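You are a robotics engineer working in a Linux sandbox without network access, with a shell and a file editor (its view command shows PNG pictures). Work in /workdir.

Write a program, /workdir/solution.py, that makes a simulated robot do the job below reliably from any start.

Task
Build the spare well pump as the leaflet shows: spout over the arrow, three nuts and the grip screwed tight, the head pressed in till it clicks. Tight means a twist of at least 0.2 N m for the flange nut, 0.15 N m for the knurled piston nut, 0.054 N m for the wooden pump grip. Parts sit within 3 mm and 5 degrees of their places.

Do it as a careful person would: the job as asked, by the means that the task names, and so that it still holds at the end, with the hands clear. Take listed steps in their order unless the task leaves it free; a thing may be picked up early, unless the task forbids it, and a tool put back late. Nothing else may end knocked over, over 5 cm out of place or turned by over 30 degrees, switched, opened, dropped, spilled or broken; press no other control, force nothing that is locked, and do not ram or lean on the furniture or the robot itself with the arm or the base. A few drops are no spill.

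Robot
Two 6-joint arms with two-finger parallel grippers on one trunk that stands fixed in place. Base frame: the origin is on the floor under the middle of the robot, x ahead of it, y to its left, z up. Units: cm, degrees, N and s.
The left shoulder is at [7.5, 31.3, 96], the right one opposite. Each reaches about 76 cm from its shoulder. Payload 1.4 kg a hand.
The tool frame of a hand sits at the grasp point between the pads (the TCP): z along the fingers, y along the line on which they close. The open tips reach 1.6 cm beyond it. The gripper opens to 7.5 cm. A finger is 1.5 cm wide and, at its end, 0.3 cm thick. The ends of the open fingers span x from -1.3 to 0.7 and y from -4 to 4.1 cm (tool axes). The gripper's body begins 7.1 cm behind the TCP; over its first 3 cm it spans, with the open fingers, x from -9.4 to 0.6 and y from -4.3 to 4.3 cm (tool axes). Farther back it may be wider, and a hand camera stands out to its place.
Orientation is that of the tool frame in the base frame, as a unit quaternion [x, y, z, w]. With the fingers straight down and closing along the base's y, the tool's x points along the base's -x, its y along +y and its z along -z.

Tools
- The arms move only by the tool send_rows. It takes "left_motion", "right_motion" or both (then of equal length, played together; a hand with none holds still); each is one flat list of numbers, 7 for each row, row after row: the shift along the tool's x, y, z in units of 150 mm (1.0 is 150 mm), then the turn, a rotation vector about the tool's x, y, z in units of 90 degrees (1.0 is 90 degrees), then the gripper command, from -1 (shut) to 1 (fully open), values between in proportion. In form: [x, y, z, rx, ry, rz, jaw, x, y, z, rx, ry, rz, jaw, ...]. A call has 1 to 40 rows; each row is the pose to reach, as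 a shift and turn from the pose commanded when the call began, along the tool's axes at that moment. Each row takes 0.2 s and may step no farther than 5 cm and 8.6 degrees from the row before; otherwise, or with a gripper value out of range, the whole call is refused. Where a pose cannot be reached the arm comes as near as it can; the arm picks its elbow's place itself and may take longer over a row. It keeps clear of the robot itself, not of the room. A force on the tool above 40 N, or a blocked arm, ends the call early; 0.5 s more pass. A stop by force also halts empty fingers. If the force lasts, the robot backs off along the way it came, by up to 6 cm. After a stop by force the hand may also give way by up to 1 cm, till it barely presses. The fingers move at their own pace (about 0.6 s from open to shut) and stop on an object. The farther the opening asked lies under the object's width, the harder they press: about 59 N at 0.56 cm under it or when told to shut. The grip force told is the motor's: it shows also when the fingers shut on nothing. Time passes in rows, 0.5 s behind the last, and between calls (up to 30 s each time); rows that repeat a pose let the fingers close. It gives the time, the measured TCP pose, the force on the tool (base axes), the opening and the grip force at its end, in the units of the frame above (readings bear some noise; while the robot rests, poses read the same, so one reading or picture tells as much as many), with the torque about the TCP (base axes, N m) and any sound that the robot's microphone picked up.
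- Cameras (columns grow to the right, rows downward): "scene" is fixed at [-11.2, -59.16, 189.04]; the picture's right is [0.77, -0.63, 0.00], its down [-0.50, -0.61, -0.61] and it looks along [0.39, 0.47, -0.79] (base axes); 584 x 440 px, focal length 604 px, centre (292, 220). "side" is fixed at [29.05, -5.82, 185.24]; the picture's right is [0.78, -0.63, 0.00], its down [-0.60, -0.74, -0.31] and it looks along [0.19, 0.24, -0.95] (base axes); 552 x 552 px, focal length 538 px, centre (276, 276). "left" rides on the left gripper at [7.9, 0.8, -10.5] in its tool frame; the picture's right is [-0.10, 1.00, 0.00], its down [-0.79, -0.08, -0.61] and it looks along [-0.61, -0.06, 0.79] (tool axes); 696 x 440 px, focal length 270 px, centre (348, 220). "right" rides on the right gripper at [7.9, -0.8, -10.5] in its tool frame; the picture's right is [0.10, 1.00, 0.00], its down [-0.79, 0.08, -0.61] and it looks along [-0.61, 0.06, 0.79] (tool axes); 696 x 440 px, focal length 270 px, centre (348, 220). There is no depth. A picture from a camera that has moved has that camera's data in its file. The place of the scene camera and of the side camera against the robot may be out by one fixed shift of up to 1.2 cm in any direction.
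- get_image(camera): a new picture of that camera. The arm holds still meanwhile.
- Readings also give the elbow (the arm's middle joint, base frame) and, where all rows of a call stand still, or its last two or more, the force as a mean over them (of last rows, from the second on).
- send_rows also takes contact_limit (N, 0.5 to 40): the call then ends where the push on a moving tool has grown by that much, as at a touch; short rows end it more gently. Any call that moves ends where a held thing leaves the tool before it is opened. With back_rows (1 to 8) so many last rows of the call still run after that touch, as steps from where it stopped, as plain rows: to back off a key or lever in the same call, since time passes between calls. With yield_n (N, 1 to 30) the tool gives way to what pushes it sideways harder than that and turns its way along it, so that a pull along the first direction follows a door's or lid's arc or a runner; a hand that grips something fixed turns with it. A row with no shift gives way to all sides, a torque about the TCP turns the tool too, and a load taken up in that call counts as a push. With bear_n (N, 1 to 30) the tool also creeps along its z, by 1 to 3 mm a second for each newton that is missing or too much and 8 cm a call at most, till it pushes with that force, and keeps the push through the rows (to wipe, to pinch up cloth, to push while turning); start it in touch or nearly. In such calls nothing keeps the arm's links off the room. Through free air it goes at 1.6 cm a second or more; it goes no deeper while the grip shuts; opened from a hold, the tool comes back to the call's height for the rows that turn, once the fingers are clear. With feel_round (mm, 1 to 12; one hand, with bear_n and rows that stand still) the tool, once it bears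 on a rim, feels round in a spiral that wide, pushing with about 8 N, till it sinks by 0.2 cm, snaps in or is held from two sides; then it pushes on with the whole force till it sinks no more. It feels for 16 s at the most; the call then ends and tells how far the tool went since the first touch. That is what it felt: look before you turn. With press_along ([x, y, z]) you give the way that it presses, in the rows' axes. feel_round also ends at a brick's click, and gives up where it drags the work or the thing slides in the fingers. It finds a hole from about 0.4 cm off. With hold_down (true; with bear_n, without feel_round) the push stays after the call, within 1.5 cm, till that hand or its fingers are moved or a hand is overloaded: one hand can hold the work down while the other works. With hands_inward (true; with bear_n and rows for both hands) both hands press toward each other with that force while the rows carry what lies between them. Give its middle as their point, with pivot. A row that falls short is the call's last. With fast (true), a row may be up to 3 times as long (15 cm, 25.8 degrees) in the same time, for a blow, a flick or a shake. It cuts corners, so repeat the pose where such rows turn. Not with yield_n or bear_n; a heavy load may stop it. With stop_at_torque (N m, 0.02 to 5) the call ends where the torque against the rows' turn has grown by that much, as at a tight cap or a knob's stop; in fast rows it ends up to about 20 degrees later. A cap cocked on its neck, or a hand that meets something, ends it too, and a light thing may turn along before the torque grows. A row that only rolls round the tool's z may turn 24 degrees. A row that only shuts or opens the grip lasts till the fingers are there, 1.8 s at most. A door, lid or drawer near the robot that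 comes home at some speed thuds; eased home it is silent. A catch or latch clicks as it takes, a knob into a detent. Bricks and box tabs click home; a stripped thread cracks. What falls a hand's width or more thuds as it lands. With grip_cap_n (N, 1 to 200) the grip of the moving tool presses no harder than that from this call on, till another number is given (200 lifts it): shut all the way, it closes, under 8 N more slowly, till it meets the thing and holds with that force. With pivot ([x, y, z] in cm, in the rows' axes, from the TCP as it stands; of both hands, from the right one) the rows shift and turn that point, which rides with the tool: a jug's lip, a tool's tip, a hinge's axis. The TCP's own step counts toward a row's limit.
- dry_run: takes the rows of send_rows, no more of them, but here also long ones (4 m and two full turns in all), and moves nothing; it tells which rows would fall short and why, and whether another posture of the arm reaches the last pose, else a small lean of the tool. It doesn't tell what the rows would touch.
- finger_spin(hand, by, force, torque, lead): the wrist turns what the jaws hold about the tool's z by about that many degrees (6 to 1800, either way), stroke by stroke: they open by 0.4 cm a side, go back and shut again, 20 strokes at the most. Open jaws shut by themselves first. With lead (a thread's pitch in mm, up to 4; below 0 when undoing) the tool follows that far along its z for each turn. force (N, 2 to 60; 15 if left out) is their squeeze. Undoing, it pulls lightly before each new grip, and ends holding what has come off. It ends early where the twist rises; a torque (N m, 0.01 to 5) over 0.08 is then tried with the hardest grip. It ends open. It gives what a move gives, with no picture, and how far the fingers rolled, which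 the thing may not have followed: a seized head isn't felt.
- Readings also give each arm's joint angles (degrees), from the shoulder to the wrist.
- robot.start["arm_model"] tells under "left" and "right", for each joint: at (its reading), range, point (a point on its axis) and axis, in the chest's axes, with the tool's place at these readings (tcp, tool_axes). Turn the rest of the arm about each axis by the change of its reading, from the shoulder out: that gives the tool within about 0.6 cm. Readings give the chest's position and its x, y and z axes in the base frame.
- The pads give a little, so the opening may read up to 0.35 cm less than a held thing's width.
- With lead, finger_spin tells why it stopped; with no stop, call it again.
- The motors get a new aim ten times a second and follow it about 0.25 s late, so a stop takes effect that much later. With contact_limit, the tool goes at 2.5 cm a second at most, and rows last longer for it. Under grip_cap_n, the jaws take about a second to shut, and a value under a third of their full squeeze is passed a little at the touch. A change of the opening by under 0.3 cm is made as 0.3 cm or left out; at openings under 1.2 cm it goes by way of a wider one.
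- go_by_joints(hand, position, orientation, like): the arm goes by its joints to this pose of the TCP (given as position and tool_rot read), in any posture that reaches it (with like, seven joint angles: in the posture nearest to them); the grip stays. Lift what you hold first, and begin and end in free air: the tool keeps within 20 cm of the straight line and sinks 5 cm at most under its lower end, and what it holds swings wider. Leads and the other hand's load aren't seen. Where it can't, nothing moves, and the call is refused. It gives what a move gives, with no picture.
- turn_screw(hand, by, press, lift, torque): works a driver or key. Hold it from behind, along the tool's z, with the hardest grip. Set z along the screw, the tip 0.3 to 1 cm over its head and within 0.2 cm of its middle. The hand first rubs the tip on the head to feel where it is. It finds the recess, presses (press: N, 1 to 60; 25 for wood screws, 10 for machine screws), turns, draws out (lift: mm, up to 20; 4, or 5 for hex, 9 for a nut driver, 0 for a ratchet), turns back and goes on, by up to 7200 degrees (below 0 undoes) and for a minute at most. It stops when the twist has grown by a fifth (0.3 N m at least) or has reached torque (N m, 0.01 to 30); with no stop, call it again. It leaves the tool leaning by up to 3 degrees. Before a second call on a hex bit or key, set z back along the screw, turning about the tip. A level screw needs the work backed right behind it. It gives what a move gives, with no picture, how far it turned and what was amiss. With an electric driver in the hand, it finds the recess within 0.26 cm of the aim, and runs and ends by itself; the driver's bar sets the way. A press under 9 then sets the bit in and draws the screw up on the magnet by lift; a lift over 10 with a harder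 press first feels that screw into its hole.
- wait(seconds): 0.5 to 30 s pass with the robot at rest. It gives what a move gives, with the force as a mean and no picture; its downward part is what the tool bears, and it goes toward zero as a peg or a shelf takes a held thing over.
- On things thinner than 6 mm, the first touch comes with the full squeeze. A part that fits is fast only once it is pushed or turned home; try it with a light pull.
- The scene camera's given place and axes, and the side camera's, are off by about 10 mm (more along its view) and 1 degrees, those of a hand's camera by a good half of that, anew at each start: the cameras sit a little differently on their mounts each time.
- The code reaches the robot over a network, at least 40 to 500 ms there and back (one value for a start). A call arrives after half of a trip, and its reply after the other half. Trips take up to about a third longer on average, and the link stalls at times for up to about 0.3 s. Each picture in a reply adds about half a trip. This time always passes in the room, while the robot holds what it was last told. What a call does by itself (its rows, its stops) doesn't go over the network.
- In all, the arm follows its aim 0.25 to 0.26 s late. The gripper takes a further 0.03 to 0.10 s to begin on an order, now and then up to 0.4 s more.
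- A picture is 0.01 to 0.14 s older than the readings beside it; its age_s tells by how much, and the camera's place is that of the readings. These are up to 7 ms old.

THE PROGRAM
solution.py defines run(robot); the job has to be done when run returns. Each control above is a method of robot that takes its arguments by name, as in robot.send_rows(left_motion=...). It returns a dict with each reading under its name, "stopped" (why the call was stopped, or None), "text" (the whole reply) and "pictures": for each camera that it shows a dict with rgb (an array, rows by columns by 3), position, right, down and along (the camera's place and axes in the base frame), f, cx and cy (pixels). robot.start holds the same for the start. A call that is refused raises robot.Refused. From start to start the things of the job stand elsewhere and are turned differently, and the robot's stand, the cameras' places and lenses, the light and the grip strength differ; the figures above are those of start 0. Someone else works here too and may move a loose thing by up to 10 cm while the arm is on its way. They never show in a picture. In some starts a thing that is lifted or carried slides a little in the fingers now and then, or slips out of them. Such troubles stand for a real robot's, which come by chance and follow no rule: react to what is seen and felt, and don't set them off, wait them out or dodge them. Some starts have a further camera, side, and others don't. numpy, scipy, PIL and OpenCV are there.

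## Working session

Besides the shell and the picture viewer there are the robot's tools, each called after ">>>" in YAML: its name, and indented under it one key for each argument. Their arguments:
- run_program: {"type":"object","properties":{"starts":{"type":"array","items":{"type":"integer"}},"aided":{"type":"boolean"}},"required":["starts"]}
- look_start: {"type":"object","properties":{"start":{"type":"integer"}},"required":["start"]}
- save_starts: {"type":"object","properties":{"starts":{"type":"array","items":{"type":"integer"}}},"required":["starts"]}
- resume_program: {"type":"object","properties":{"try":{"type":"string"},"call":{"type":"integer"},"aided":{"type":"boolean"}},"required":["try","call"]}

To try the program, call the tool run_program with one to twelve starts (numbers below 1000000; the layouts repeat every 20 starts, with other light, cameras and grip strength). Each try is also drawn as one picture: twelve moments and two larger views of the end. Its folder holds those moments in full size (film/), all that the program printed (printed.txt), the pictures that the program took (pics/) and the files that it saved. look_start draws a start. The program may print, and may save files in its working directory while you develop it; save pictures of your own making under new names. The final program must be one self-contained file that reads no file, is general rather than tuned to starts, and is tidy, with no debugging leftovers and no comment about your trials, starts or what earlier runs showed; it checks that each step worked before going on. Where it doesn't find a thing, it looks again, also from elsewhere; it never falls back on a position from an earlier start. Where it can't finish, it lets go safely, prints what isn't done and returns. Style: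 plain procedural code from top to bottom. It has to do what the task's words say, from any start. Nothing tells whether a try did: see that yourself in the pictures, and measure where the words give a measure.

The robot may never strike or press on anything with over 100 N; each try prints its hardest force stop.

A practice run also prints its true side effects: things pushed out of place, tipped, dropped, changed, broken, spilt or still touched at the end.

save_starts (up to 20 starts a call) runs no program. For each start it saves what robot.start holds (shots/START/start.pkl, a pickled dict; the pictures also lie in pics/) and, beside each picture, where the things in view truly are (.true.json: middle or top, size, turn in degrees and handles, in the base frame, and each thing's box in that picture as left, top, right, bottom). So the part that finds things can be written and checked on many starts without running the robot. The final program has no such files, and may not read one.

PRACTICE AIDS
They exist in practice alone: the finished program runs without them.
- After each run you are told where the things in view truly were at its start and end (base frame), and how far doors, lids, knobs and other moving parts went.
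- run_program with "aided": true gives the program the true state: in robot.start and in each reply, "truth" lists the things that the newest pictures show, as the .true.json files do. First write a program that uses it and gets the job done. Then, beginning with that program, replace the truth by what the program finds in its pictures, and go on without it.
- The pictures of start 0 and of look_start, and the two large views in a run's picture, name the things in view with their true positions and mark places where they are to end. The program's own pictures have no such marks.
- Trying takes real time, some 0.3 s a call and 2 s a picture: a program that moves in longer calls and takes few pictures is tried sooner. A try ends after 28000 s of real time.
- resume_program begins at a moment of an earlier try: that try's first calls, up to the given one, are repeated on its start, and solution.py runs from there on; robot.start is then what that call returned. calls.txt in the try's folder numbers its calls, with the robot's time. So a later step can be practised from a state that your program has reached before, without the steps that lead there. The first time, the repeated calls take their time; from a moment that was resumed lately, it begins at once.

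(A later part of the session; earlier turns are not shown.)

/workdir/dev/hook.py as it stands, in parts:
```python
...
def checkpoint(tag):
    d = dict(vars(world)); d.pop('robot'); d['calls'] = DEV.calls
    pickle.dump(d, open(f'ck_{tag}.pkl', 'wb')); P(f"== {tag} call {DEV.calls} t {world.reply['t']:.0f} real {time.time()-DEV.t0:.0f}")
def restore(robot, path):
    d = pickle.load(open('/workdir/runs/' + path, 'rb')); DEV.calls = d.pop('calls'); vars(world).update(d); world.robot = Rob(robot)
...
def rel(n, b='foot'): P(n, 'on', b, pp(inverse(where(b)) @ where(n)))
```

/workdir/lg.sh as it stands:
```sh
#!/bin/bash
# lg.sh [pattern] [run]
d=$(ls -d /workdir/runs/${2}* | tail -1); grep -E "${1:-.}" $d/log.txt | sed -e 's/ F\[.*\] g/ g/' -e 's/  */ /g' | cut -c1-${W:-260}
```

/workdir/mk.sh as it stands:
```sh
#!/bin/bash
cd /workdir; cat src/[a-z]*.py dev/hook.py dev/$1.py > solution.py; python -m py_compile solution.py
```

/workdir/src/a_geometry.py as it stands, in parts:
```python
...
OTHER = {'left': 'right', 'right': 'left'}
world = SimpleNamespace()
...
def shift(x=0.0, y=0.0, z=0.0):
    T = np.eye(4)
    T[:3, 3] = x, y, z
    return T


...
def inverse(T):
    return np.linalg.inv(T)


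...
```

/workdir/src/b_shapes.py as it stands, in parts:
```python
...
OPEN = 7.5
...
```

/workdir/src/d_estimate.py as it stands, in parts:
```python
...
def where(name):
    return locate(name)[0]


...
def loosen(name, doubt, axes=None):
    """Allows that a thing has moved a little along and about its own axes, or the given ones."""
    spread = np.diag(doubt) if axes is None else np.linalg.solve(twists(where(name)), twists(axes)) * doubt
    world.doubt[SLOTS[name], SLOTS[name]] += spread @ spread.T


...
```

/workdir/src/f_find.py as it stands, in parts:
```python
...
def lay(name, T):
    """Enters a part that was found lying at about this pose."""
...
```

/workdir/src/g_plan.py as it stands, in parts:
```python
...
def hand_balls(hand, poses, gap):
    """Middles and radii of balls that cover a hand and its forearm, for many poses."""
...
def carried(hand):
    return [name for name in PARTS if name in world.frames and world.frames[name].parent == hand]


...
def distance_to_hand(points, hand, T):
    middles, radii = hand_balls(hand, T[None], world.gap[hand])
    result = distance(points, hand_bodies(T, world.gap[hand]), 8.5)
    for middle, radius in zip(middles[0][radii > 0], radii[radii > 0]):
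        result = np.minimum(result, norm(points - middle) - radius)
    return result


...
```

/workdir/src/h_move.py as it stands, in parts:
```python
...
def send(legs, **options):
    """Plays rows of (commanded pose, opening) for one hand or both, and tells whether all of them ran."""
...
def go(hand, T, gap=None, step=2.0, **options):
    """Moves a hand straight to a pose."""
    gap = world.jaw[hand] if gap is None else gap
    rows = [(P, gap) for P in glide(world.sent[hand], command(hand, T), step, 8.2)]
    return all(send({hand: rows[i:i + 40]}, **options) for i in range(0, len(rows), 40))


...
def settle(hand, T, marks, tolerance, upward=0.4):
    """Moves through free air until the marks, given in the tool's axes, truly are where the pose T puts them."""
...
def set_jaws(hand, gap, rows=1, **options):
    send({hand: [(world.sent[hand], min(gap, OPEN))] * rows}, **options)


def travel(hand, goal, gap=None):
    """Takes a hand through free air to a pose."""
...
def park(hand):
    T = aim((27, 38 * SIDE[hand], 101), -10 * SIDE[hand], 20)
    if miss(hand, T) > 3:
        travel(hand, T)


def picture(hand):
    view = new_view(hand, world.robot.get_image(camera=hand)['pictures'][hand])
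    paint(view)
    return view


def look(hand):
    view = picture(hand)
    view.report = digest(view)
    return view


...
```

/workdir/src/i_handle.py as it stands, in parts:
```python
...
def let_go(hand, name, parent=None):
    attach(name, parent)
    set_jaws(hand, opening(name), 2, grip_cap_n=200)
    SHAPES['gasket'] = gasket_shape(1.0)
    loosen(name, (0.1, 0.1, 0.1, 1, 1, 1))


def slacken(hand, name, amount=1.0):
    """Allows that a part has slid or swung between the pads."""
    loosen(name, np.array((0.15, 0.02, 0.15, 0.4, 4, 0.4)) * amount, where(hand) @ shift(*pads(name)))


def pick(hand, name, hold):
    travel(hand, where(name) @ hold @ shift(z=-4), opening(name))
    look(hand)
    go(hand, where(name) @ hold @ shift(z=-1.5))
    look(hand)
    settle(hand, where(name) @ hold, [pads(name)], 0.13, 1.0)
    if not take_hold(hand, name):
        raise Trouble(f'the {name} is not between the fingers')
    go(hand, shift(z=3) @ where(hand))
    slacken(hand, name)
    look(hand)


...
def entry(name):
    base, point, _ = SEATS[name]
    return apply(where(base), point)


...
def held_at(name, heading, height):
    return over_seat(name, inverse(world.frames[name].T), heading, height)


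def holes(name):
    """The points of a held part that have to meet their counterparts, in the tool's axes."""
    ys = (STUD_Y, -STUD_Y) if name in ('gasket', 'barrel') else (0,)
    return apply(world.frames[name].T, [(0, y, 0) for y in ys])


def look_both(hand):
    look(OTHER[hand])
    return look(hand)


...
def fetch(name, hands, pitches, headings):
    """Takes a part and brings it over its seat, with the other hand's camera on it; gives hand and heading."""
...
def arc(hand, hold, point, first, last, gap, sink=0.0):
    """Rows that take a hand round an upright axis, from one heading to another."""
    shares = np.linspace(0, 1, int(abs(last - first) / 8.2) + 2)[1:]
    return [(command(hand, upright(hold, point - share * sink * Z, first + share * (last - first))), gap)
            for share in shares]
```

View /workdir/runs/019_start1/film.png

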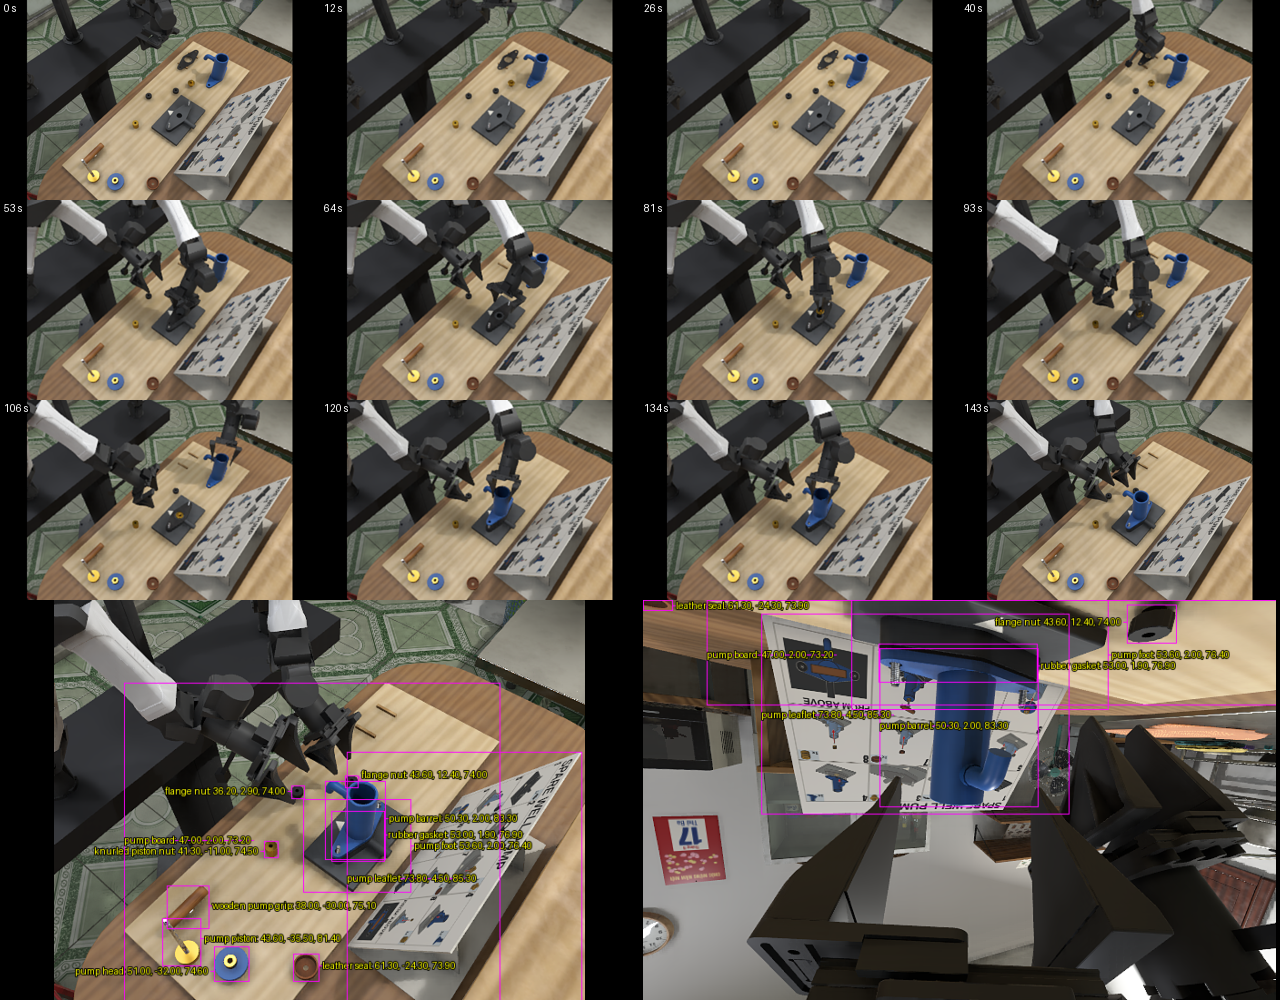

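```bash
cd /workdir && python - <<'E'
p='src/i_handle.py'; s=open(p).read()
s=s.replace("""def pick(hand, name, hold):
    travel(""","""def pick(hand, name, hold):
    make_room(hand, where(name) @ hold)
    travel(""")
open(p,'w').write(s)
p='src/h_move.py'; s=open(p).read()
s=s.replace("""def picture(hand):""","""def make_room(hand, goal):
    \"\"\"Parks the other hand if it is idle and near to where this one is going.\"\"\"
    other = OTHER[hand]
    middles, radii = hand_balls(hand, np.array([goal, goal @ shift(z=-4)]), OPEN)
    free = distance_to_hand(middles.reshape(-1, 3), other, where(other)).reshape(2, -1) - radii
    if free.min() < 3.9 and not carried(other):
        park(other)


def picture(hand):""")
open(p,'w').write(s)
E
cat > dev/x2.py <<'E'
def run(robot):
    restore(robot,'019_start1/ck_barrel.pkl')
    world.covered.add('poppet')
    if where('nut1')[1,3] < where('nut2')[1,3]:
        a,b=where('nut1'),where('nut2'); lay('nut1',b); lay('nut2',a)
    name='nut1'
    hand, heading = fetch(name, ['left'], (50,45,40), (-55,))
    for _ in range(3):
        settle(hand, held_at(name, heading, 0.3), holes(name), 0.04); look_both(hand)
    checkpoint('nutover')
E
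./mk.sh x2
```

```text
(no output)
```

>>> resume_program:
  try: "019_start1"
  call: 132

```text
start 1: the program ran to its end; ended at 185 s after 48 calls; force stops 0; side effects: spare pump nut0 is still touched; picture: runs/020_start1/film.png
truly, at the start (base frame, cm): pump foot middle [53.6, 2.0, 76.4], turned -90.0 degrees; rubber gasket middle [37.0, 31.0, 74.1], turned -90.0 degrees; brass poppet middle [46.6, 19.7, 74.8], turned -60.0 degrees; pump barrel middle [50.4, 31.0, 79.4], turned -90.0 degrees; pump piston middle [43.6, -35.5, 81.4], turned 82.0 degrees; leather seal middle [61.3, -24.3, 73.9], turned -168.0 degrees; flange nut middle [43.6, 12.4, 74.0], turned -70.0 degrees; flange nut middle [36.2, 2.9, 74.0], turned 74.0 degrees; knurled piston nut middle [41.3, -11.0, 74.5], turned 5.0 degrees; pump head middle [51.0, -32.0, 74.6], turned -90.0 degrees; wooden pump grip middle [38.0, -30.0, 75.1], turned -90.0 degrees; pump board middle [47.0, 2.0, 73.2], turned -90.0 degrees
truly, at the end (base frame, cm): pump foot middle [53.6, 2.0, 76.4], turned -90.0 degrees; rubber gasket middle [53.0, 1.9, 76.9], turned 90.0 degrees; brass poppet middle [53.1, 2.1, 76.8], turned -112.0 degrees; pump barrel middle [50.3, 2.0, 83.3], turned -90.0 degrees; pump piston middle [43.6, -35.5, 81.4], turned 82.0 degrees; leather seal middle [61.3, -24.3, 73.9], turned -168.0 degrees; flange nut middle [53.1, 8.7, 80.7], turned -166.0 degrees; flange nut middle [36.2, 2.9, 74.0], turned 74.0 degrees; knurled piston nut middle [41.3, -11.0, 74.5], turned 5.0 degrees; pump head middle [51.0, -32.0, 74.6], turned -90.0 degrees; wooden pump grip middle [38.0, -30.0, 75.1], turned -90.0 degrees; pump board middle [47.0, 2.0, 73.2], turned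 -90.0 degrees; pump leaflet middle [73.8, 4.5, 85.3], turned -89.0 degrees
== nutover call 180 t 185 real 255
```

```bash
cd /workdir && W=300 ./lg.sh . | tail -32; cat dev/mont.py; python dev/mont.py - 179 180 -n 1 -s 0.8
```

```text
#150 look l dT[-0.05 0.05 -0.03 0.02 -0.07 0.16] boar:324/100 head:114/91 grip:84/85 foot:1163/85 barr:922/80 pist:168/92 nut1:188/91 knur:187/92 left:226/100 | nut1 d[ 0.05 0.02 -0.05] off[-0.03 -0.04 2. ] tilt0.7
#151 t164 l n1 (53.99 9.15 81.76 h-54.8 p48.1 r-0.2) lag[-0.09 -0.06 0.09] [0.1 0.1 0.1] g2.46/20.3 
#152 t165 l n1 (54.09 9.18 81.76 h-54.7 p48.2 r-0.2) lag[-0.04 -0.08 0.11] [0.1 0.2 0.3] g2.46/20.4 
#153 t166 l n1 (54.10 9.27 81.70 h-54.7 p48.3 r-0.2) lag[-0.03 -0.01 0.07] [0. 0.3 0.4] g2.46/21.2 
#154 t167 l n1 (54.15 9.24 81.73 h-54.8 p48.4 r-0.1) lag[ 0.02 -0.02 0.09] [0. 0.2 0.4] g2.46/20.8 
#155 t168 l n1 (54.15 9.25 81.73 h-54.8 p48.4 r-0.1) lag[ 0.04 -0. 0.1 ] [-0. 0.3 0.5] g2.46/20.6 
#156 t168 l n1 (54.14 9.25 81.72 h-54.8 p48.4 r-0.1) lag[0.06 0.01 0.1 ] [-0. 0.3 0.6] g2.46/20.7 
#157 t169 l n1 (54.13 9.24 81.71 h-55.2 p48.4 r0.2) lag[0.06 0.01 0.09] [ 0.1 -0. 0.2] g2.46/20.9 
#158 t170 l n1 (54.13 9.24 81.71 h-55.2 p48.4 r0.2) lag[0.07 0.02 0.09] [ 0.2 -0.1 0.2] g2.46/20.6 
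#159 look r dT[-0. -0.01 -0.01 -0.01 0.02 -0.01] boar:467/92 foot:514/80 barr:1128/89 righ:296/100 | nut1 d[ 0.01 -0.01 0. ] off[0.05 0. 0.31] tilt0.3
#160 look l dT[ 0.02 0.02 -0.02 0.02 0.03 0.03] boar:333/100 head:111/97 grip:82/97 foot:1365/87 barr:841/85 pist:184/93 nut1:184/91 knur:185/94 left:226/100 | nut1 d[ 0. 0.03 -0. ] off[0.06 0.02 0.3 ] tilt0.3
#161 t172 l n1 (54.13 9.27 81.70 h-55.3 p48.4 r0.3) lag[0.1 0.03 0.08] [ 0.2 -0.2 0. ] g2.46/20.5 
#162 t172 l n1 (54.15 9.30 81.73 h-55.4 p48.3 r-0.0) lag[0.13 0.07 0.1 ] [ 0.1 -0.1 -0.2] g2.46/21.0 
#163 t173 l n1 (54.01 9.33 81.61 h-55.4 p48.3 r-0.2) lag[ 0.02 0.12 -0.01] [ 0.1 0.1 -0.4] g2.46/20.5 
#164 t174 l n1 (53.95 9.22 81.61 h-54.8 p48.2 r-0.2) lag[-0.07 0.04 -0.05] [0.1 0.2 0. ] g2.46/20.9 
#165 t175 l n1 (54.03 9.23 81.65 h-54.8 p48.2 r-0.2) lag[-0.04 0.04 -0.05] [0.1 0.3 0.1] g2.46/20.8 
#166 t176 l n1 (54.04 9.23 81.66 h-54.8 p48.2 r-0.2) lag[-0.05 0.03 -0.07] [0.1 0.4 0.2] g2.46/21.5 
#167 t177 l n1 (54.06 9.28 81.63 h-54.9 p48.5 r-0.0) lag[-0.05 0.07 -0.12] [-0.1 0.2 0.2] g2.46/20.8 
#168 t177 l n1 (54.06 9.29 81.64 h-54.8 p48.4 r0.0) lag[-0.06 0.1 -0.14] [-0. 0.1 0.3] g2.46/21.1 
#169 look r dT[-0. -0. -0. -0.01 -0. 0. ] boar:461/91 foot:501/82 barr:1124/88 righ:296/100 | nut1 d[-0.01 0. -0. ] off[-0.02 0.04 0.23] tilt0.2
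#170 look l dT[ 0.04 0.02 -0. -0.01 0.04 -0.04] boar:361/100 head:112/96 grip:83/98 foot:1374/74 barr:834/86 pist:185/93 nut1:191/95 knur:186/99 left:226/100 | nut1 d[ 0. 0.03 -0.03] off[-0.02 0.06 0.2 ] tilt0.0
#171 t179 l n1 (54.12 9.24 81.69 h-54.9 p48.5 r0.1) lag[-0. 0.05 -0.12] [0. 0. 0.3] g2.46/21.1 
#172 t180 l n1 (54.22 9.28 81.88 h-55.2 p48.4 r0.1) lag[0.11 0.09 0.06] [0.1 0. 0.1] g2.46/21.0 
#173 t181 l n1 (54.17 9.29 81.80 h-55.2 p48.4 r0.0) lag[0.12 0.1 0.05] [ 0.1 0.1 -0. ] g2.46/20.9 
#174 t181 l n1 (54.04 9.24 81.73 h-55.2 p48.3 r-0.1) lag[0.03 0.07 0.01] [ 0.1 0.2 -0.1] g2.46/20.9 
#175 t182 l n1 (54.04 9.31 81.67 h-55.2 p48.3 r-0.1) lag[ 0.02 0.13 -0.05] [ 0.1 0.3 -0.2] g2.46/20.9 
#176 t183 l n1 (54.02 9.26 81.69 h-55.3 p48.3 r-0.1) lag[-0.01 0.1 -0.04] [ 0.1 0.3 -0.4] g2.46/20.7 
#177 t184 l n1 (53.99 9.21 81.66 h-54.9 p48.6 r-0.3) lag[-0.06 0.05 -0.08] [-0.2 0.3 -0.1] g2.46/20.6 
#178 t185 l n1 (54.04 9.20 81.67 h-54.9 p48.4 r-0.0) lag[-0.05 0.01 -0.09] [-0. 0.3 -0.1] g2.46/20.7 
#179 look r dT[-0. -0. -0. -0. 0. -0.] boar:478/88 foot:497/85 barr:1120/87 righ:296/100 | nut1 d[-0. 0. -0.] off[-0.04 -0.06 0.26] tilt0.1
#180 look l dT[-0.01 0.07 -0.01 -0.14 -0.02 -0.07] boar:365/100 head:112/99 grip:83/94 foot:1373/60 barr:848/82 pist:185/89 nut1:191/94 knur:186/98 left:226/100 | nut1 d[0.05 0.05 0.01] off[ 0.01 -0.02 0.26] tilt0.1
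== nutover call 180 t 185 real 255
import sys,glob,cv2,numpy as np
# mont.py RUN ids... [-c x0 y0 x1 y1] [-s scale] [-n cols]
a=sys.argv[1:]; crop=None; sc=0.5; cols=2
if '-c' in a: i=a.index('-c'); crop=list(map(int,a[i+1:i+5])); del a[i:i+5]
if '-s' in a: i=a.index('-s'); sc=float(a[i+1]); del a[i:i+2]
if '-n' in a: i=a.index('-n'); cols=int(a[i+1]); del a[i:i+2]
d=sorted(glob.glob('/workdir/runs/'+(a[0]+'*' if a[0]!='-' else '*')))[-1]; t=[]
for k in a[1:]:
    if k[0]=='f': im=cv2.imread(sorted(glob.glob(d+'/film/*'))[int(k[1:])]); im=cv2.resize(im,(int(1392*sc),int(1392*sc*im.shape[0]/im.shape[1])))
    else:
        if k[0]=='p':
            calls=[int(l.split()[0]) for l in open(d+'/calls.txt') if 'get_image' in l]
            fs=[f for f in sorted(glob.glob(d+'/pics/*.png'),key=lambda f:int(f.split('/')[-1].split('_')[0])) if '/000_' not in f]
            f=fs[calls.index(int(k[1:]))-len(calls)]; im=cv2.imread(f)
            if 'left' in f or 'right' in f: im=im[::-1,::-1]
            im=cv2.resize((255*(im/255)**0.8).astype(np.uint8),None,fx=2,fy=2,interpolation=cv2.INTER_CUBIC)
        else: im=cv2.imread(d+'/o%04d.jpg'%int(k))
        if crop: im=im[crop[1]:crop[3],crop[0]:crop[2]]
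        im=cv2.resize(im,None,fx=sc,fy=sc,interpolation=cv2.INTER_AREA if sc<1 else cv2.INTER_CUBIC)
    t.append(cv2.putText(im.copy(),k,(5,20),0,0.6,(0,0,255),2))
H=max(i.shape[0] for i in t); W=max(i.shape[1] for i in t)
t=[cv2.copyMakeBorder(i,0,H-i.shape[0],0,W-i.shape[1],0) for i in t]; cols=min(cols,len(t))
while len(t)%cols: t.append(t[0]*0)
cv2.imwrite('/workdir/v/a.png',np.vstack([np.hstack(t[i:i+cols]) for i in range(0,len(t),cols)]))
```

View /workdir/v/a.png

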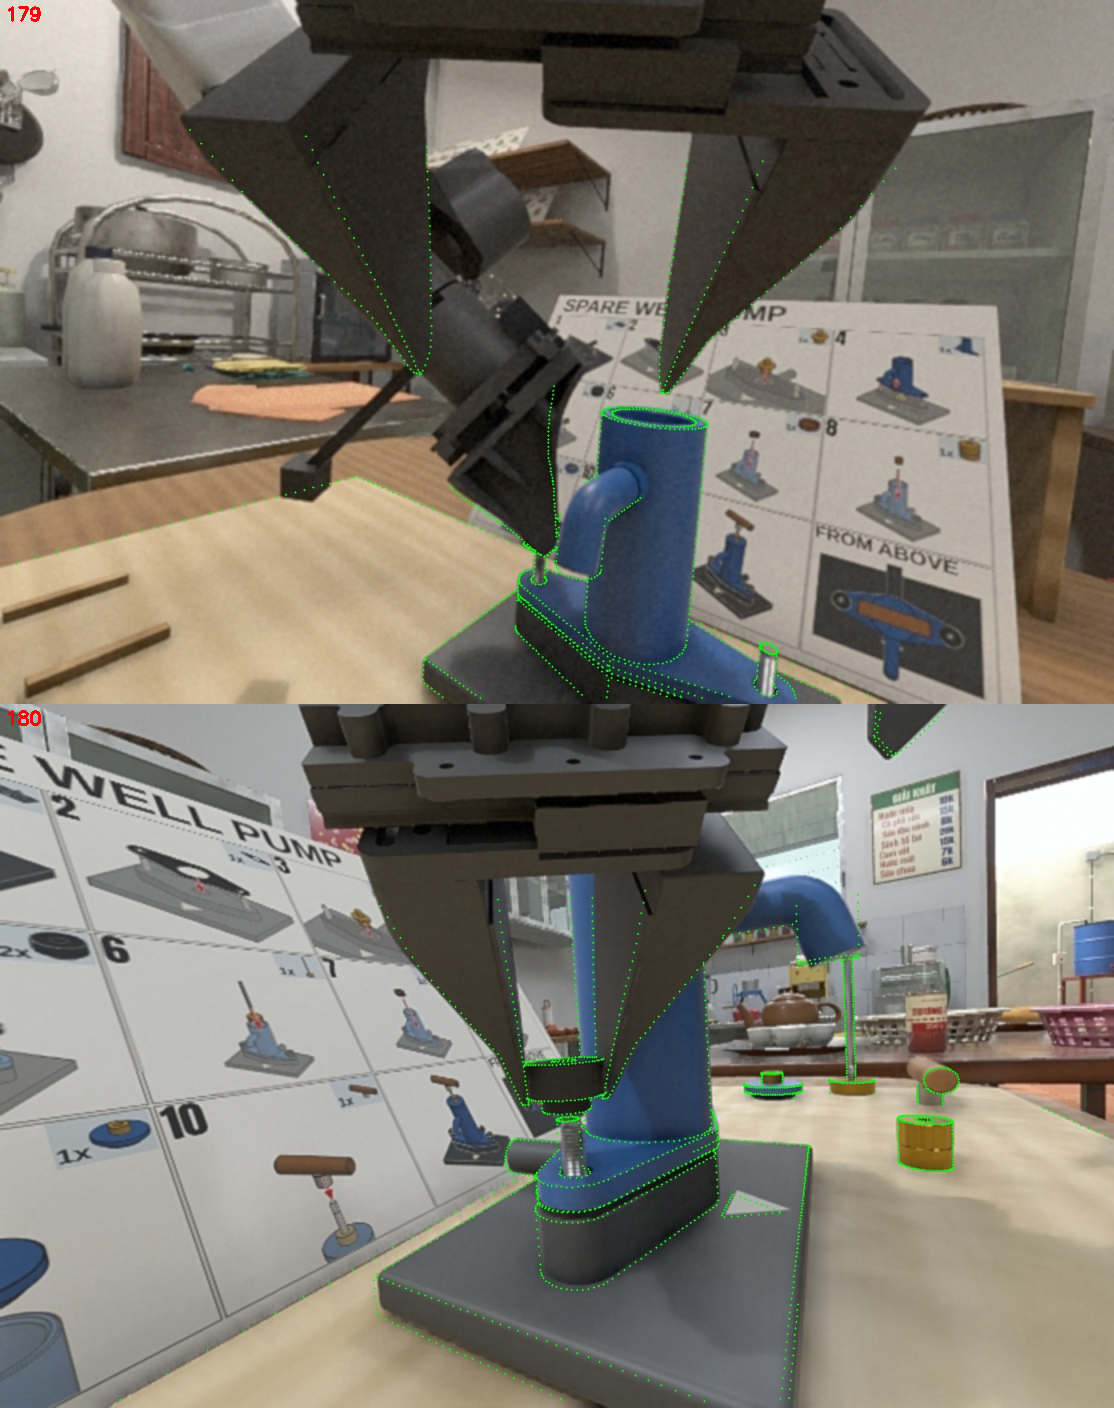

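```bash
cd /workdir && cat > dev/x2.py <<'E'
def run(robot):
    restore(robot,'020_start1/ck_nutover.pkl')
    name,hand='nut1','left'
    for d in (0,-0.2,-0.4):
        go(hand, held_at(name,-55,d), step=0.1); slacken(hand,name,0.5); look(hand)
    hold=inverse(world.frames[name].T)
    pt=entry(name)-0.4*Z
    for a in (-55,-70,-85):
        send({hand: arc(hand,hold,pt,a,a-15,0.0)})
    slacken(hand,name,0.5); look_both(hand)
    rel(name)
    let_go(hand,name,'foot'); look_both(hand); rel(name)
    for i in range(6):
        pt=where(name)[:3,3].copy(); pt[:2]=entry(name)[:2]
        send({hand: arc(hand,hold,pt,-100,-15,4.0)})
        look(hand)
        set_jaws(hand,0.0,2,grip_cap_n=25)
        send({hand: arc(hand,hold,pt,-15,-100,0.0,0.1)})
        set_jaws(hand,4.0,1)
        loosen(name,(0.05,0.05,0.1,1,1,1))
        look_both(hand); rel(name)
    checkpoint('a')
E
./mk.sh x2
```

```text
(no output)
```

>>> resume_program:
  try: "020_start1"
  call: 180

```text
start 1: the program ran to its end; ended at 258 s after 56 calls; force stops 0; side effects: none; picture: runs/021_start1/film.png
truly, at the start (base frame, cm): pump foot middle [53.6, 2.0, 76.4], turned -90.0 degrees; rubber gasket middle [37.0, 31.0, 74.1], turned -90.0 degrees; brass poppet middle [46.6, 19.7, 74.8], turned -60.0 degrees; pump barrel middle [50.4, 31.0, 79.4], turned -90.0 degrees; pump piston middle [43.6, -35.5, 81.4], turned 82.0 degrees; leather seal middle [61.3, -24.3, 73.9], turned -168.0 degrees; flange nut middle [43.6, 12.4, 74.0], turned -70.0 degrees; flange nut middle [36.2, 2.9, 74.0], turned 74.0 degrees; knurled piston nut middle [41.3, -11.0, 74.5], turned 5.0 degrees; pump head middle [51.0, -32.0, 74.6], turned -90.0 degrees; wooden pump grip middle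 [38.0, -30.0, 75.1], turned -90.0 degrees; pump board middle [47.0, 2.0, 73.2], turned -90.0 degrees
truly, at the end (base frame, cm): pump foot middle [53.6, 2.0, 76.4], turned -90.0 degrees; rubber gasket middle [53.0, 1.9, 76.9], turned 90.0 degrees; pump barrel middle [50.4, 2.0, 83.3], turned -91.0 degrees; pump piston middle [43.6, -35.5, 81.4], turned 82.0 degrees; leather seal middle [61.3, -24.3, 73.9], turned -168.0 degrees; flange nut middle [53.0, 8.6, 79.2], turned -10.0 degrees; flange nut middle [36.2, 2.9, 74.0], turned 74.0 degrees; knurled piston nut middle [41.3, -11.0, 74.5], turned 5.0 degrees; pump head middle [51.0, -32.0, 74.6], turned -90.0 degrees; wooden pump grip middle [38.0, -30.0, 75.1], turned -90.0 degrees; pump board middle [47.0, 2.0, 73.2], turned -90.0 degrees; pump leaflet middle [73.8, 4.5, 85.3], turned -89.0 degrees
nut1 on foot (0.65 -6.71 6.01 tilt2.0@167 yaw40.1)
nut1 on foot (0.66 -6.85 5.99 tilt2.2@167 yaw40.1)
nut1 on foot (0.67 -6.90 5.97 tilt2.5@159 yaw40.2)
nut1 on foot (0.69 -6.93 5.92 tilt2.7@151 yaw40.2)
nut1 on foot (0.69 -6.93 5.92 tilt2.7@151 yaw40.3)
nut1 on foot (0.71 -6.95 5.84 tilt3.7@146 yaw40.3)
nut1 on foot (0.70 -6.97 5.79 tilt4.8@149 yaw40.3)
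nut1 on foot (0.70 -6.96 5.72 tilt5.7@155 yaw40.4)
== a call 236 t 258 real 263
```

```bash
cd /workdir && grep -v 'look r' runs/021_start1/log.txt | sed -e 's/boar.*left:[0-9/]*//' | cut -c1-250 | head -60; python dev/mont.py - 182 184 186 191 194 196 201 236 -c 400 330 900 700 -n 4 -s 0.7
```

```text
#181 t187 l n3 (54.03 9.27 81.59 h-54.9 p48.4 r-0.1) lag[-0.08  0.06  0.11] [ 0.1  0.3 -0.1] F[0.1, 0.3, 0.3] T[0.02, 0.09, 0.04] g2.41/21.4   
#182 look l dT[-0.01 -0.01 -0.    0.07 -0.03  0.02]  nut1:180/29/t73! | nut1 d[-0.01 -0.01  0.01] off[-0.06  0.    0.18] tilt0.1
#183 t188 l n3 (54.09 9.24 81.54 h-55.1 p48.6 r-0.1) lag[-0.02  0.03  0.26] [-0.1  0.2 -0.2] F[-0.8, 0.8, 2.1] T[0.02, 0.07, 0.04] g2.41/21.9   
#184 look l dT[-0.02 -0.01 -0.01  0.06 -0.05 -0.01]  | nut1 d[-0.01  0.    0.14] off[-0.   -0.03  0.27] tilt1.9
#185 t190 l n4 (54.01 9.13 81.44 h-55.5 p51.0 r-0.7) lag[-0.07 -0.13  0.5 ] [-0.7  0.6 -0.6] F[-4.9, 2.7, 6.9] T[0.06, -0.04, 0.03] g2.41/21.3   
#186 look l dT[-0.08  0.05 -0.01 -0.07 -0.13 -0.02]  nut1:149/42/t77! | nut1 d[ 0.06 -0.01  0.07] off[ 0.   -0.2   0.24] tilt0.8
#187 t192 l n2 (54.10 9.15 81.47 h-70.0 p51.6 r-0.6) lag[-0.07 -0.16  0.53] [-1.2  0.3 -0.1] F[-4.9, 0.9, 2.7] T[-0.06, 0.0, 0.02] g2.41/22.2   
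#188 t193 l n2 (54.24 9.16 81.43 h-84.6 p51.4 r-0.8) lag[-0.07 -0.17  0.5 ] [-0.7  0.9  0.4] F[-4.3, 1.3, 2.6] T[-0.07, 0.05, 0.06] g2.41/21.4   
#189 t194 l n2 (53.89 9.49 80.88 h-99.2 p50.6 r-2.3) lag[-0.58  0.17 -0.02] [0.6 2.3 0.7] F[1.0, -0.3, 3.8] T[0.07, 0.21, 0.02] g2.41/21.5   
#191 look l dT[-0.01 -0.01  0.    0.01 -0.04 -0.04]  foot:1461/19/t67! barr:506/19/t57! nut1:142/27/t41! nut2:190/36/t51! knur:82/36/t42! | nut1 d[-0.01 -0.01  0.  ] off[-0.65  0.11 -0.39] tilt2.2
nut1 on foot (0.65 -6.71 6.01 tilt2.0@167 yaw40.1)
#192 t196 l n2 (54.47 9.33 81.20 h-99.5 p51.2 r-0.3) lag[0.03 0.01 0.26] [-0.4  0.5  0.3] F[0.6, 0.5, 1.0] T[-0.03, 0.05, 0.02] g4.41/0.0 {'grip_cap_n': 200}  
#194 look l dT[ 0.09 -0.06 -0.08  0.05  0.15 -0.24]  nut1:252/26/t59! |
nut1 on foot (0.66 -6.85 5.99 tilt2.2@167 yaw40.1)
#195 t200 l n11 (54.03 8.89 81.06 h-15.2 p51.0 r0.1) lag[0.18 0.02 0.11] [-0.1 -0.2 -0.2] F[-1.5, 1.1, 0.8] T[-0.1, -0.15, -0.08] g4.0/0.1   
#196 look l dT[-0.03  0.09  0.01 -0.18 -0.08  0.17]  barr:1369/36/t38! nut1:213/42/t93! |
#197 t202 l n2 (54.05 8.94 81.04 h-14.9 p51.1 r0.3) lag[ 0.15 -0.01  0.07] [-0.  -0.2  0. ] F[0.6, 0.1, 1.1] T[-0.03, 0.04, -0.02] g2.5/21.7 {'grip_cap_n': 25}  
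#198 t206 l n11 (54.46 9.11 80.99 h-99.9 p51.1 r0.5) lag[ 0.04 -0.16  0.12] [-0.3 -0.4 -0.1] F[6.5, -0.5, 2.6] T[0.12, 0.01, 0.01] g2.43/21.2   
#199 t207 l n1 (54.41 9.13 80.97 h-99.9 p51.1 r0.2) lag[-0.01 -0.14  0.11] [-0.3 -0.2 -0. ] F[1.7, -1.3, -0.3] T[-0.04, -0.01, 0.0] g4.03/0.1   
#201 look l dT[-0.04 -0.11  0.05  0.21 -0.03 -0.05]  nut1:287/40/t50! |
nut1 on foot (0.67 -6.90 5.97 tilt2.5@159 yaw40.2)
#202 t211 l n11 (53.95 9.16 81.03 h-14.6 p50.8 r0.2) lag[0.02 0.22 0.07] [ 0.2 -0.   0.1] F[-0.1, 1.5, 0.9] T[-0.18, -0.13, -0.11] g4.03/0.0   
#203 look l dT[-0.02  0.16  0.01 -0.31 -0.08  0.14]  nut1:205/32/t93! |
#204 t213 l n2 (53.99 9.11 81.01 h-14.5 p50.9 r0.2) lag[-0.    0.02  0.04] [-0.1  0.   0.1] F[-1.2, 0.1, -0.7] T[-0.02, -0.08, 0.05] g2.5/22.2 {'grip_cap_n': 25}  
#205 t216 l n11 (53.82 9.39 80.39 h-99.8 p49.9 r-1.8) lag[-0.64  0.15 -0.43] [ 1.4  1.6 -0.1] F[4.7, -2.0, -3.6] T[0.01, 0.06, 0.06] g2.47/21.1   
#206 t217 l n1 (54.53 9.24 80.97 h-99.7 p50.8 r-0.1) lag[ 0.09 -0.02  0.11] [0.1 0.1 0.1] F[1.6, -0.1, 0.5] T[0.0, 0.02, 0.01] g3.96/0.0   
#208 look l dT[-0.03 -0.12  0.06  0.25 -0.07 -0.05]  nut1:216/31/t67! |
nut1 on foot (0.69 -6.93 5.92 tilt2.7@151 yaw40.2)
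#209 t221 l n11 (53.90 9.09 80.93 h-14.4 p50.7 r0.3) lag[-0.06  0.15  0.01] [0.4 0.1 0.3] F[-4.3, 2.3, 0.6] T[-0.15, -0.16, -0.05] g3.96/0.1   
#210 look l dT[-0.07  0.07  0.01 -0.16 -0.15  0.03]  barr:1362/41/t52! nut1:210/33/t96! |
#211 t223 l n2 (53.98 8.91 81.08 h-14.5 p51.1 r0.1) lag[-0.03 -0.08  0.11] [-0.  -0.1  0.1] F[0.6, 0.2, -0.4] T[-0.01, 0.0, 0.02] g2.54/20.7 {'grip_cap_n': 25}  
#212 t226 l n11 (54.47 9.17 81.00 h-99.5 p51.3 r-0.2) lag[ 0.03 -0.14  0.2 ] [-0.5  0.3  0.4] F[-4.5, -1.1, 0.4] T[0.1, 0.08, 0.04] g2.46/21.1   
#213 t227 l n1 (54.40 9.23 80.88 h-99.5 p51.0 r-0.2) lag[-0.04 -0.08  0.08] [-0.2  0.2  0.3] F[0.4, -1.6, 0.6] T[-0.02, 0.03, -0.01] g3.95/0.0   
#215 look l dT[-0.04 -0.06  0.02  0.14 -0.07  0.01]  nut1:202/47/t67! |
nut1 on foot (0.69 -6.93 5.92 tilt2.7@151 yaw40.3)
#216 t231 l n11 (53.89 9.08 80.89 h-14.8 p50.8 r0.3) lag[-0.03  0.12  0.  ] [ 0.2 -0.  -0.1] F[-4.3, 4.4, 1.8] T[-0.14, -0.07, -0.11] g3.94/0.0   
#217 look l dT[-0.05  0.09  0.01 -0.2  -0.11  0.1 ]  barr:1354/42/t57! nut1:206/36/t93! |
#218 t233 l n2 (53.94 8.97 81.00 h-14.8 p51.2 r0.0) lag[-0.03 -0.07  0.07] [-0.2 -0.2 -0.2] F[1.2, -0.3, 1.0] T[-0.02, 0.01, -0.06] g2.56/20.7 {'grip_cap_n': 25}  
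#219 t236 l n11 (54.47 9.22 80.88 h-99.6 p50.7 r-0.3) lag[ 0.02 -0.07  0.09] [0.1 0.2 0.2] F[-2.5, -0.3, 1.5] T[0.09, 0.02, 0.07] g2.55/20.9   
#220 t238 l n1 (54.52 9.31 80.89 h-99.5 p50.9 r-0.4) lag[0.07 0.02 0.1 ] [0.  0.4 0.3] F[0.8, 0.0, -0.2] T[-0.01, 0.02, 0.0] g3.95/0.1   
#222 look l dT[-0.03 -0.06  0.04  0.13 -0.07 -0.05]  nut1:200/44/t67! |
nut1 on foot (0.71 -6.95 5.84 tilt3.7@146 yaw40.3)
#223 t241 l n11 (53.91 9.20 80.78 h-14.5 p50.6 r0.2) lag[-0.01  0.24 -0.02] [0.2 0.2 0.3] F[-4.5, 2.5, 1.4] T[-0.15, -0.13, -0.08] g3.95/0.0   
#224 look l dT[ 0.    0.11  0.01 -0.21 -0.04  0.09]  nut1:205/37/t93! |
#225 t244 l n2 (53.96 9.04 80.87 h-14.7 p51.0 r0.0) lag[ 0.01 -0.02  0.07] [-0.2 -0.1  0. ] F[0.3, 0.0, 1.5] T[0.01, 0.06, -0.01] g2.59/21.7 {'grip_cap_n': 25}  
#226 t247 l n11 (54.23 9.33 80.63 h-99.8 p50.2 r-1.0) lag[-0.24  0.05 -0.07] [0.8 1.  0. ] F[6.6, -2.5, -0.8] T[0.13, 0.2, 0.03] g2.59/21.2   
#227 t248 l n1 (54.50 9.33 80.80 h-99.5 p50.9 r-0.3) lag[0.04 0.04 0.08] [-0.   0.4  0.4] F[2.4, -0.5, 0.3] T[0.0, 0.03, 0.02] g3.99/0.0   
#229 look l dT[-0.02 -0.06  0.02  0.13  0.01 -0.06]  nut1:206/45/t70! |
nut1 on foot (0.70 -6.97 5.79 tilt4.8@149 yaw40.3)
#230 t252 l n11 (54.02 9.14 80.84 h-14.6 p50.8 r0.2) lag[0.09 0.19 0.08] [ 0.1 -0.1  0.2] F[-1.6, 1.8, 1.6] T[-0.17, -0.08, -0.11] g3.98/0.0   
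#231 look l dT[-0.02  0.08  0.01 -0.17 -0.07  0.05]  barr:1373/43/t52! nut1:206/35/t93! |
#232 t254 l n2 (54.07 9.01 80.86 h-14.9 p51.1 r-0.1) lag[ 0.11 -0.01  0.09] [-0.4 -0.2 -0.1] F[-1.4, 0.6, -0.1] T[-0.06, -0.08, 0.01] g2.59/21.3 {'grip_cap_n': 25}  
#233 t257 l n11 (53.85 9.37 80.24 h-99.8 p50.5 r-1.5) lag[-0.61  0.08 -0.4 ] [0.6 1.5 0. ] F[-4.1, -2.8, -2.9] T[0.03, 0.15, 0.05] g2.59/21.1   
#234 t258 l n1 (54.45 9.24 80.78 h-99.6 p51.3 r-0.2) lag[-0.   -0.06  0.11] [-0.4  0.4  0.2] F[-1.1, 0.7, -0.2] T[-0.05, 0.03, 0.01] g3.99/0.1   
#236 look l dT[-0.04 -0.08  0.    0.17 -0.04 -0.04]  nut1:204/47/t69! |
nut1 on foot (0.70 -6.96 5.72 tilt5.7@155 yaw40.4)
== a call 236 t 258 real 263
```

View /workdir/v/a.png

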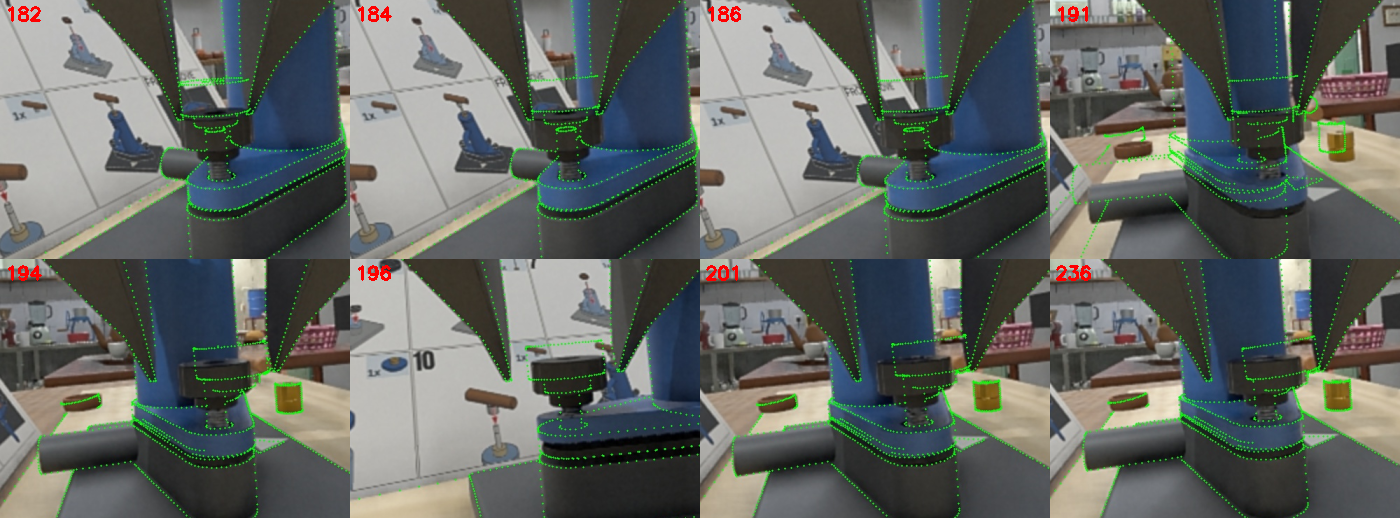

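```bash
cd /workdir && cat > dev/x2.py <<'E'
def run(robot):
    restore(robot,'020_start1/ck_nutover.pkl')
    name,hand='nut1','left'
    look(hand)
    set_jaws(hand,0.0,2); look(hand)
    for d in (0.2,0.1,0,-0.1,-0.2):
        go(hand, held_at(name,-55,d), step=0.1); look(hand)
E
./mk.sh x2
```

```text
(no output)
```

>>> resume_program:
  try: "020_start1"
  call: 180

```text
start 1: the program ran to its end; ended at 195 s after 13 calls; force stops 0; side effects: spare pump nut0 is still touched; picture: runs/022_start1/film.png
truly, at the start (base frame, cm): pump foot middle [53.6, 2.0, 76.4], turned -90.0 degrees; rubber gasket middle [37.0, 31.0, 74.1], turned -90.0 degrees; brass poppet middle [46.6, 19.7, 74.8], turned -60.0 degrees; pump barrel middle [50.4, 31.0, 79.4], turned -90.0 degrees; pump piston middle [43.6, -35.5, 81.4], turned 82.0 degrees; leather seal middle [61.3, -24.3, 73.9], turned -168.0 degrees; flange nut middle [43.6, 12.4, 74.0], turned -70.0 degrees; flange nut middle [36.2, 2.9, 74.0], turned 74.0 degrees; knurled piston nut middle [41.3, -11.0, 74.5], turned 5.0 degrees; pump head middle [51.0, -32.0, 74.6], turned -90.0 degrees; wooden pump grip middle [38.0, -30.0, 75.1], turned -90.0 degrees; pump board middle [47.0, 2.0, 73.2], turned -90.0 degrees
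truly, at the end (base frame, cm): pump foot middle [53.6, 2.0, 76.4], turned -90.0 degrees; rubber gasket middle [53.0, 1.9, 76.9], turned 90.0 degrees; pump barrel middle [50.3, 2.0, 83.3], turned -90.0 degrees; pump piston middle [43.6, -35.5, 81.4], turned 82.0 degrees; leather seal middle [61.3, -24.3, 73.9], turned -168.0 degrees; flange nut middle [53.0, 8.6, 79.4], turned -168.0 degrees; flange nut middle [36.2, 2.9, 74.0], turned 74.0 degrees; knurled piston nut middle [41.3, -11.0, 74.5], turned 5.0 degrees; pump head middle [51.0, -32.0, 74.6], turned -90.0 degrees; wooden pump grip middle [38.0, -30.0, 75.1], turned -90.0 degrees; pump board middle [47.0, 2.0, 73.2], turned -90.0 degrees; pump leaflet middle [73.8, 4.5, 85.3], turned -89.0 degrees
```

```bash
cd /workdir && grep -v 'look r' runs/022_start1/log.txt | sed -e 's/boar.*left:[0-9/]*//' | cut -c1-250 | head -60; python dev/mont.py - 181 183 185 187 189 191 193 -c 500 330 900 700 -n 4 -s 0.85
```

```text
#181 look l dT[-0.01 -0.01  0.    0.01 -0.02  0.01]  pist:186/34/t9! nut1:223/33/t63! | nut1 d[-0.   -0.01  0.01] off[ 0.01 -0.02  0.27] tilt0.1
#182 t187 l n2 (54.11 9.26 81.74 h-54.9 p48.4 r-0.1) lag[-0.03  0.04 -0.03] [-0.1  0.4 -0.2] F[-0.4, -0.9, -0.5] T[-0.03, -0.01, 0.02] g2.41/21.0   
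#183 look l dT[ 0.   -0.02  0.    0.09 -0.01  0.02]  nut1:222/30/t64! | nut1 d[-0.02 -0.01 -0.  ] off[ 0.01 -0.01  0.32] tilt0.1
#184 t188 l n1 (54.12 9.30 81.73 h-55.0 p48.4 r-0.1) lag[0.01 0.09 0.05] [ 0.   0.3 -0.2] F[-0.9, -0.1, 0.4] T[0.04, -0.03, 0.0] g2.41/21.7   
#185 look l dT[-0.01 -0.01  0.    0.05 -0.02  0.01]  nut1:222/32/t61! | nut1 d[-0.01 -0.01  0.  ] off[0.03 0.03 0.31] tilt0.1
#186 t190 l n2 (54.08 9.26 81.59 h-55.0 p48.6 r-0.2) lag[-0.03  0.05  0.01] [-0.1  0.3 -0.1] F[1.5, 0.4, 1.6] T[0.05, 0.06, -0.02] g2.41/21.9   
#187 look l dT[ 0.01 -0.01 -0.    0.05  0.    0.06]  nut1:222/37/t64! | nut1 d[-0.01  0.   -0.  ] off[-0.01 -0.01  0.17] tilt0.1
#188 t191 l n1 (54.09 9.29 81.59 h-55.2 p48.5 r-0.2) lag[-0.02  0.07  0.11] [-0.1  0.4 -0.3] F[-2.0, 0.0, -0.5] T[0.03, -0.04, 0.01] g2.41/21.6   
#189 look l dT[-0.01  0.01  0.   -0.03 -0.01  0.01]  nut1:222/34/t63! | nut1 d[0.01 0.   0.01] off[0.02 0.03 0.18] tilt0.1
#190 t193 l n2 (54.09 9.19 81.52 h-54.9 p48.4 r-0.4) lag[-0.02 -0.02  0.14] [-0.1  0.6  0. ] F[-4.0, 0.7, 1.6] T[0.01, -0.1, 0.0] g2.41/21.7   
#191 look l dT[-0.04  0.01 -0.   -0.   -0.06 -0.02]  nut1:222/43/t64! | nut1 d[ 0.02 -0.01  0.03] off[ 0.02 -0.09  0.13] tilt0.3
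#192 t194 l n2 (54.11 9.21 81.53 h-54.8 p48.7 r-0.3) lag[ 0.   -0.    0.25] [-0.3  0.3  0.1] F[-2.8, 0.7, 4.4] T[0.05, 0.02, 0.02] g2.41/21.2   
#193 look l dT[-0.01 -0.01 -0.    0.04 -0.02 -0.01]  nut1:222/38/t67! | nut1 d[-0.   -0.01  0.01] off[ 0.02 -0.07  0.13] tilt0.3
```

View /workdir/v/a.png

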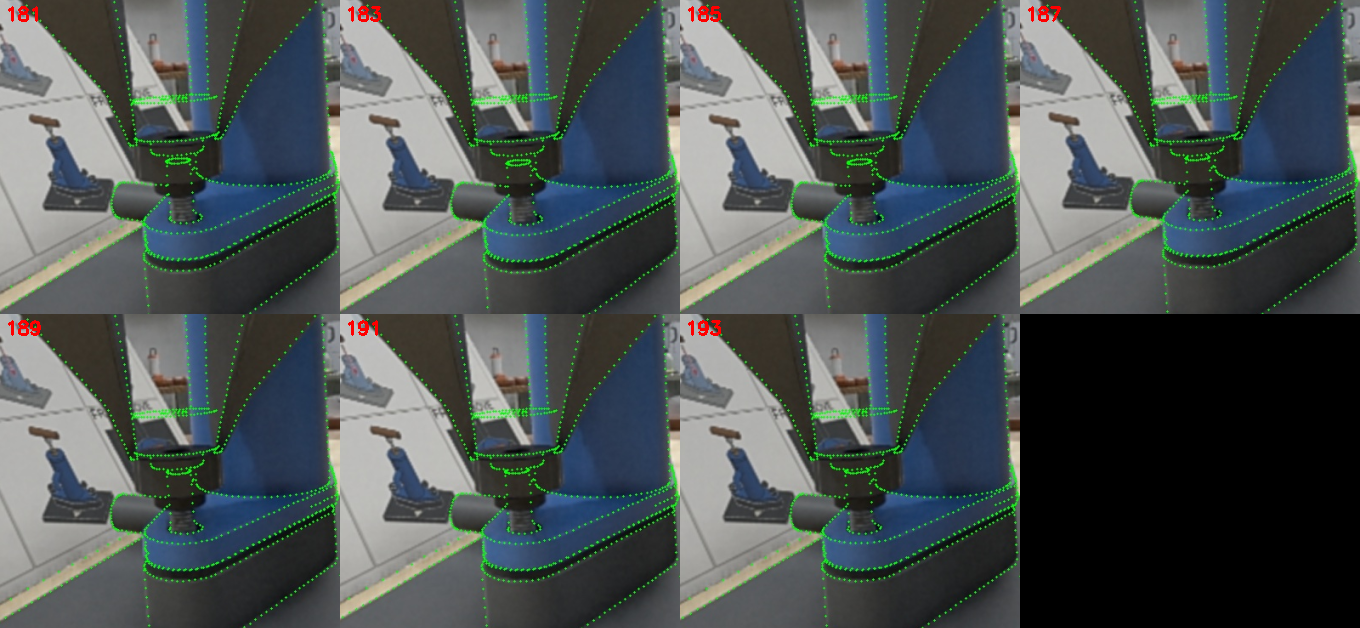

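```bash
cd /workdir && ls runs/022_start1/film runs/022_start1/pics | head -40; cat runs/022_start1/calls.txt | sed -n '140,184p' | tr '\n' ';'; echo;  cat runs/020_start1/calls.txt | sed -n '140,184p' | tr '\n' ';'
```

```text
runs/022_start1/film:
00_185s.png
01_185s.png
02_185s.png
03_185s.png
04_185s.png
05_185s.png
06_195s.png
07_195s.png
08_195s.png
09_195s.png
10_195s.png
11_195s.png

runs/022_start1/pics:
210_left.json
210_left.png
211_left.json
211_left.png
213_left.json
213_left.png
215_left.json
215_left.png
217_left.json
217_left.png
219_left.json
219_left.png
221_left.json
221_left.png
223_left.json
223_left.png
140 150.6 s send_rows;141 151.4 s send_rows;142 153.6 s send_rows;143 154.6 s send_rows;144 154.7 s get_image;145 155.9 s send_rows;146 158.8 s send_rows;147 159.6 s send_rows;148 162.7 s send_rows;149 162.8 s get_image;150 163.2 s get_image;151 164.3 s send_rows;152 165.2 s send_rows;153 166.0 s send_rows;154 166.8 s send_rows;155 167.6 s send_rows;156 168.4 s send_rows;157 169.2 s send_rows;158 170.0 s send_rows;159 170.1 s get_image;160 170.5 s get_image;161 171.7 s send_rows;162 172.5 s send_rows;163 173.3 s send_rows;164 174.1 s send_rows;165 174.9 s send_rows;166 175.8 s send_rows;167 176.6 s send_rows;168 177.4 s send_rows;169 177.5 s get_image;170 177.9 s get_image;171 179.0 s send_rows;172 179.8 s send_rows;173 180.6 s send_rows;174 181.4 s send_rows;175 182.2 s send_rows;176 183.1 s send_rows;177 183.9 s send_rows;178 184.7 s send_rows;179 184.8 s get_image;180 185.4 s get_image;181 185.6 s get_image;182 187.0 s send_rows;183 187.1 s get_image;184 188.3 s send_rows;
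140 150.6 s send_rows;141 151.4 s send_rows;142 153.6 s send_rows;143 154.6 s send_rows;144 154.7 s get_image;145 155.9 s send_rows;146 158.8 s send_rows;147 159.6 s send_rows;148 162.7 s send_rows;149 162.8 s get_image;150 163.2 s get_image;151 164.3 s send_rows;152 165.2 s send_rows;153 166.0 s send_rows;154 166.8 s send_rows;155 167.6 s send_rows;156 168.4 s send_rows;157 169.2 s send_rows;158 170.0 s send_rows;159 170.1 s get_image;160 170.5 s get_image;161 171.7 s send_rows;162 172.5 s send_rows;163 173.3 s send_rows;164 174.1 s send_rows;165 174.9 s send_rows;166 175.8 s send_rows;167 176.6 s send_rows;168 177.4 s send_rows;169 177.5 s get_image;170 177.9 s get_image;171 179.0 s send_rows;172 179.8 s send_rows;173 180.6 s send_rows;174 181.4 s send_rows;175 182.2 s send_rows;176 183.1 s send_rows;177 183.9 s send_rows;178 184.7 s send_rows;179 184.8 s get_image;180 185.2 s get_image;
```

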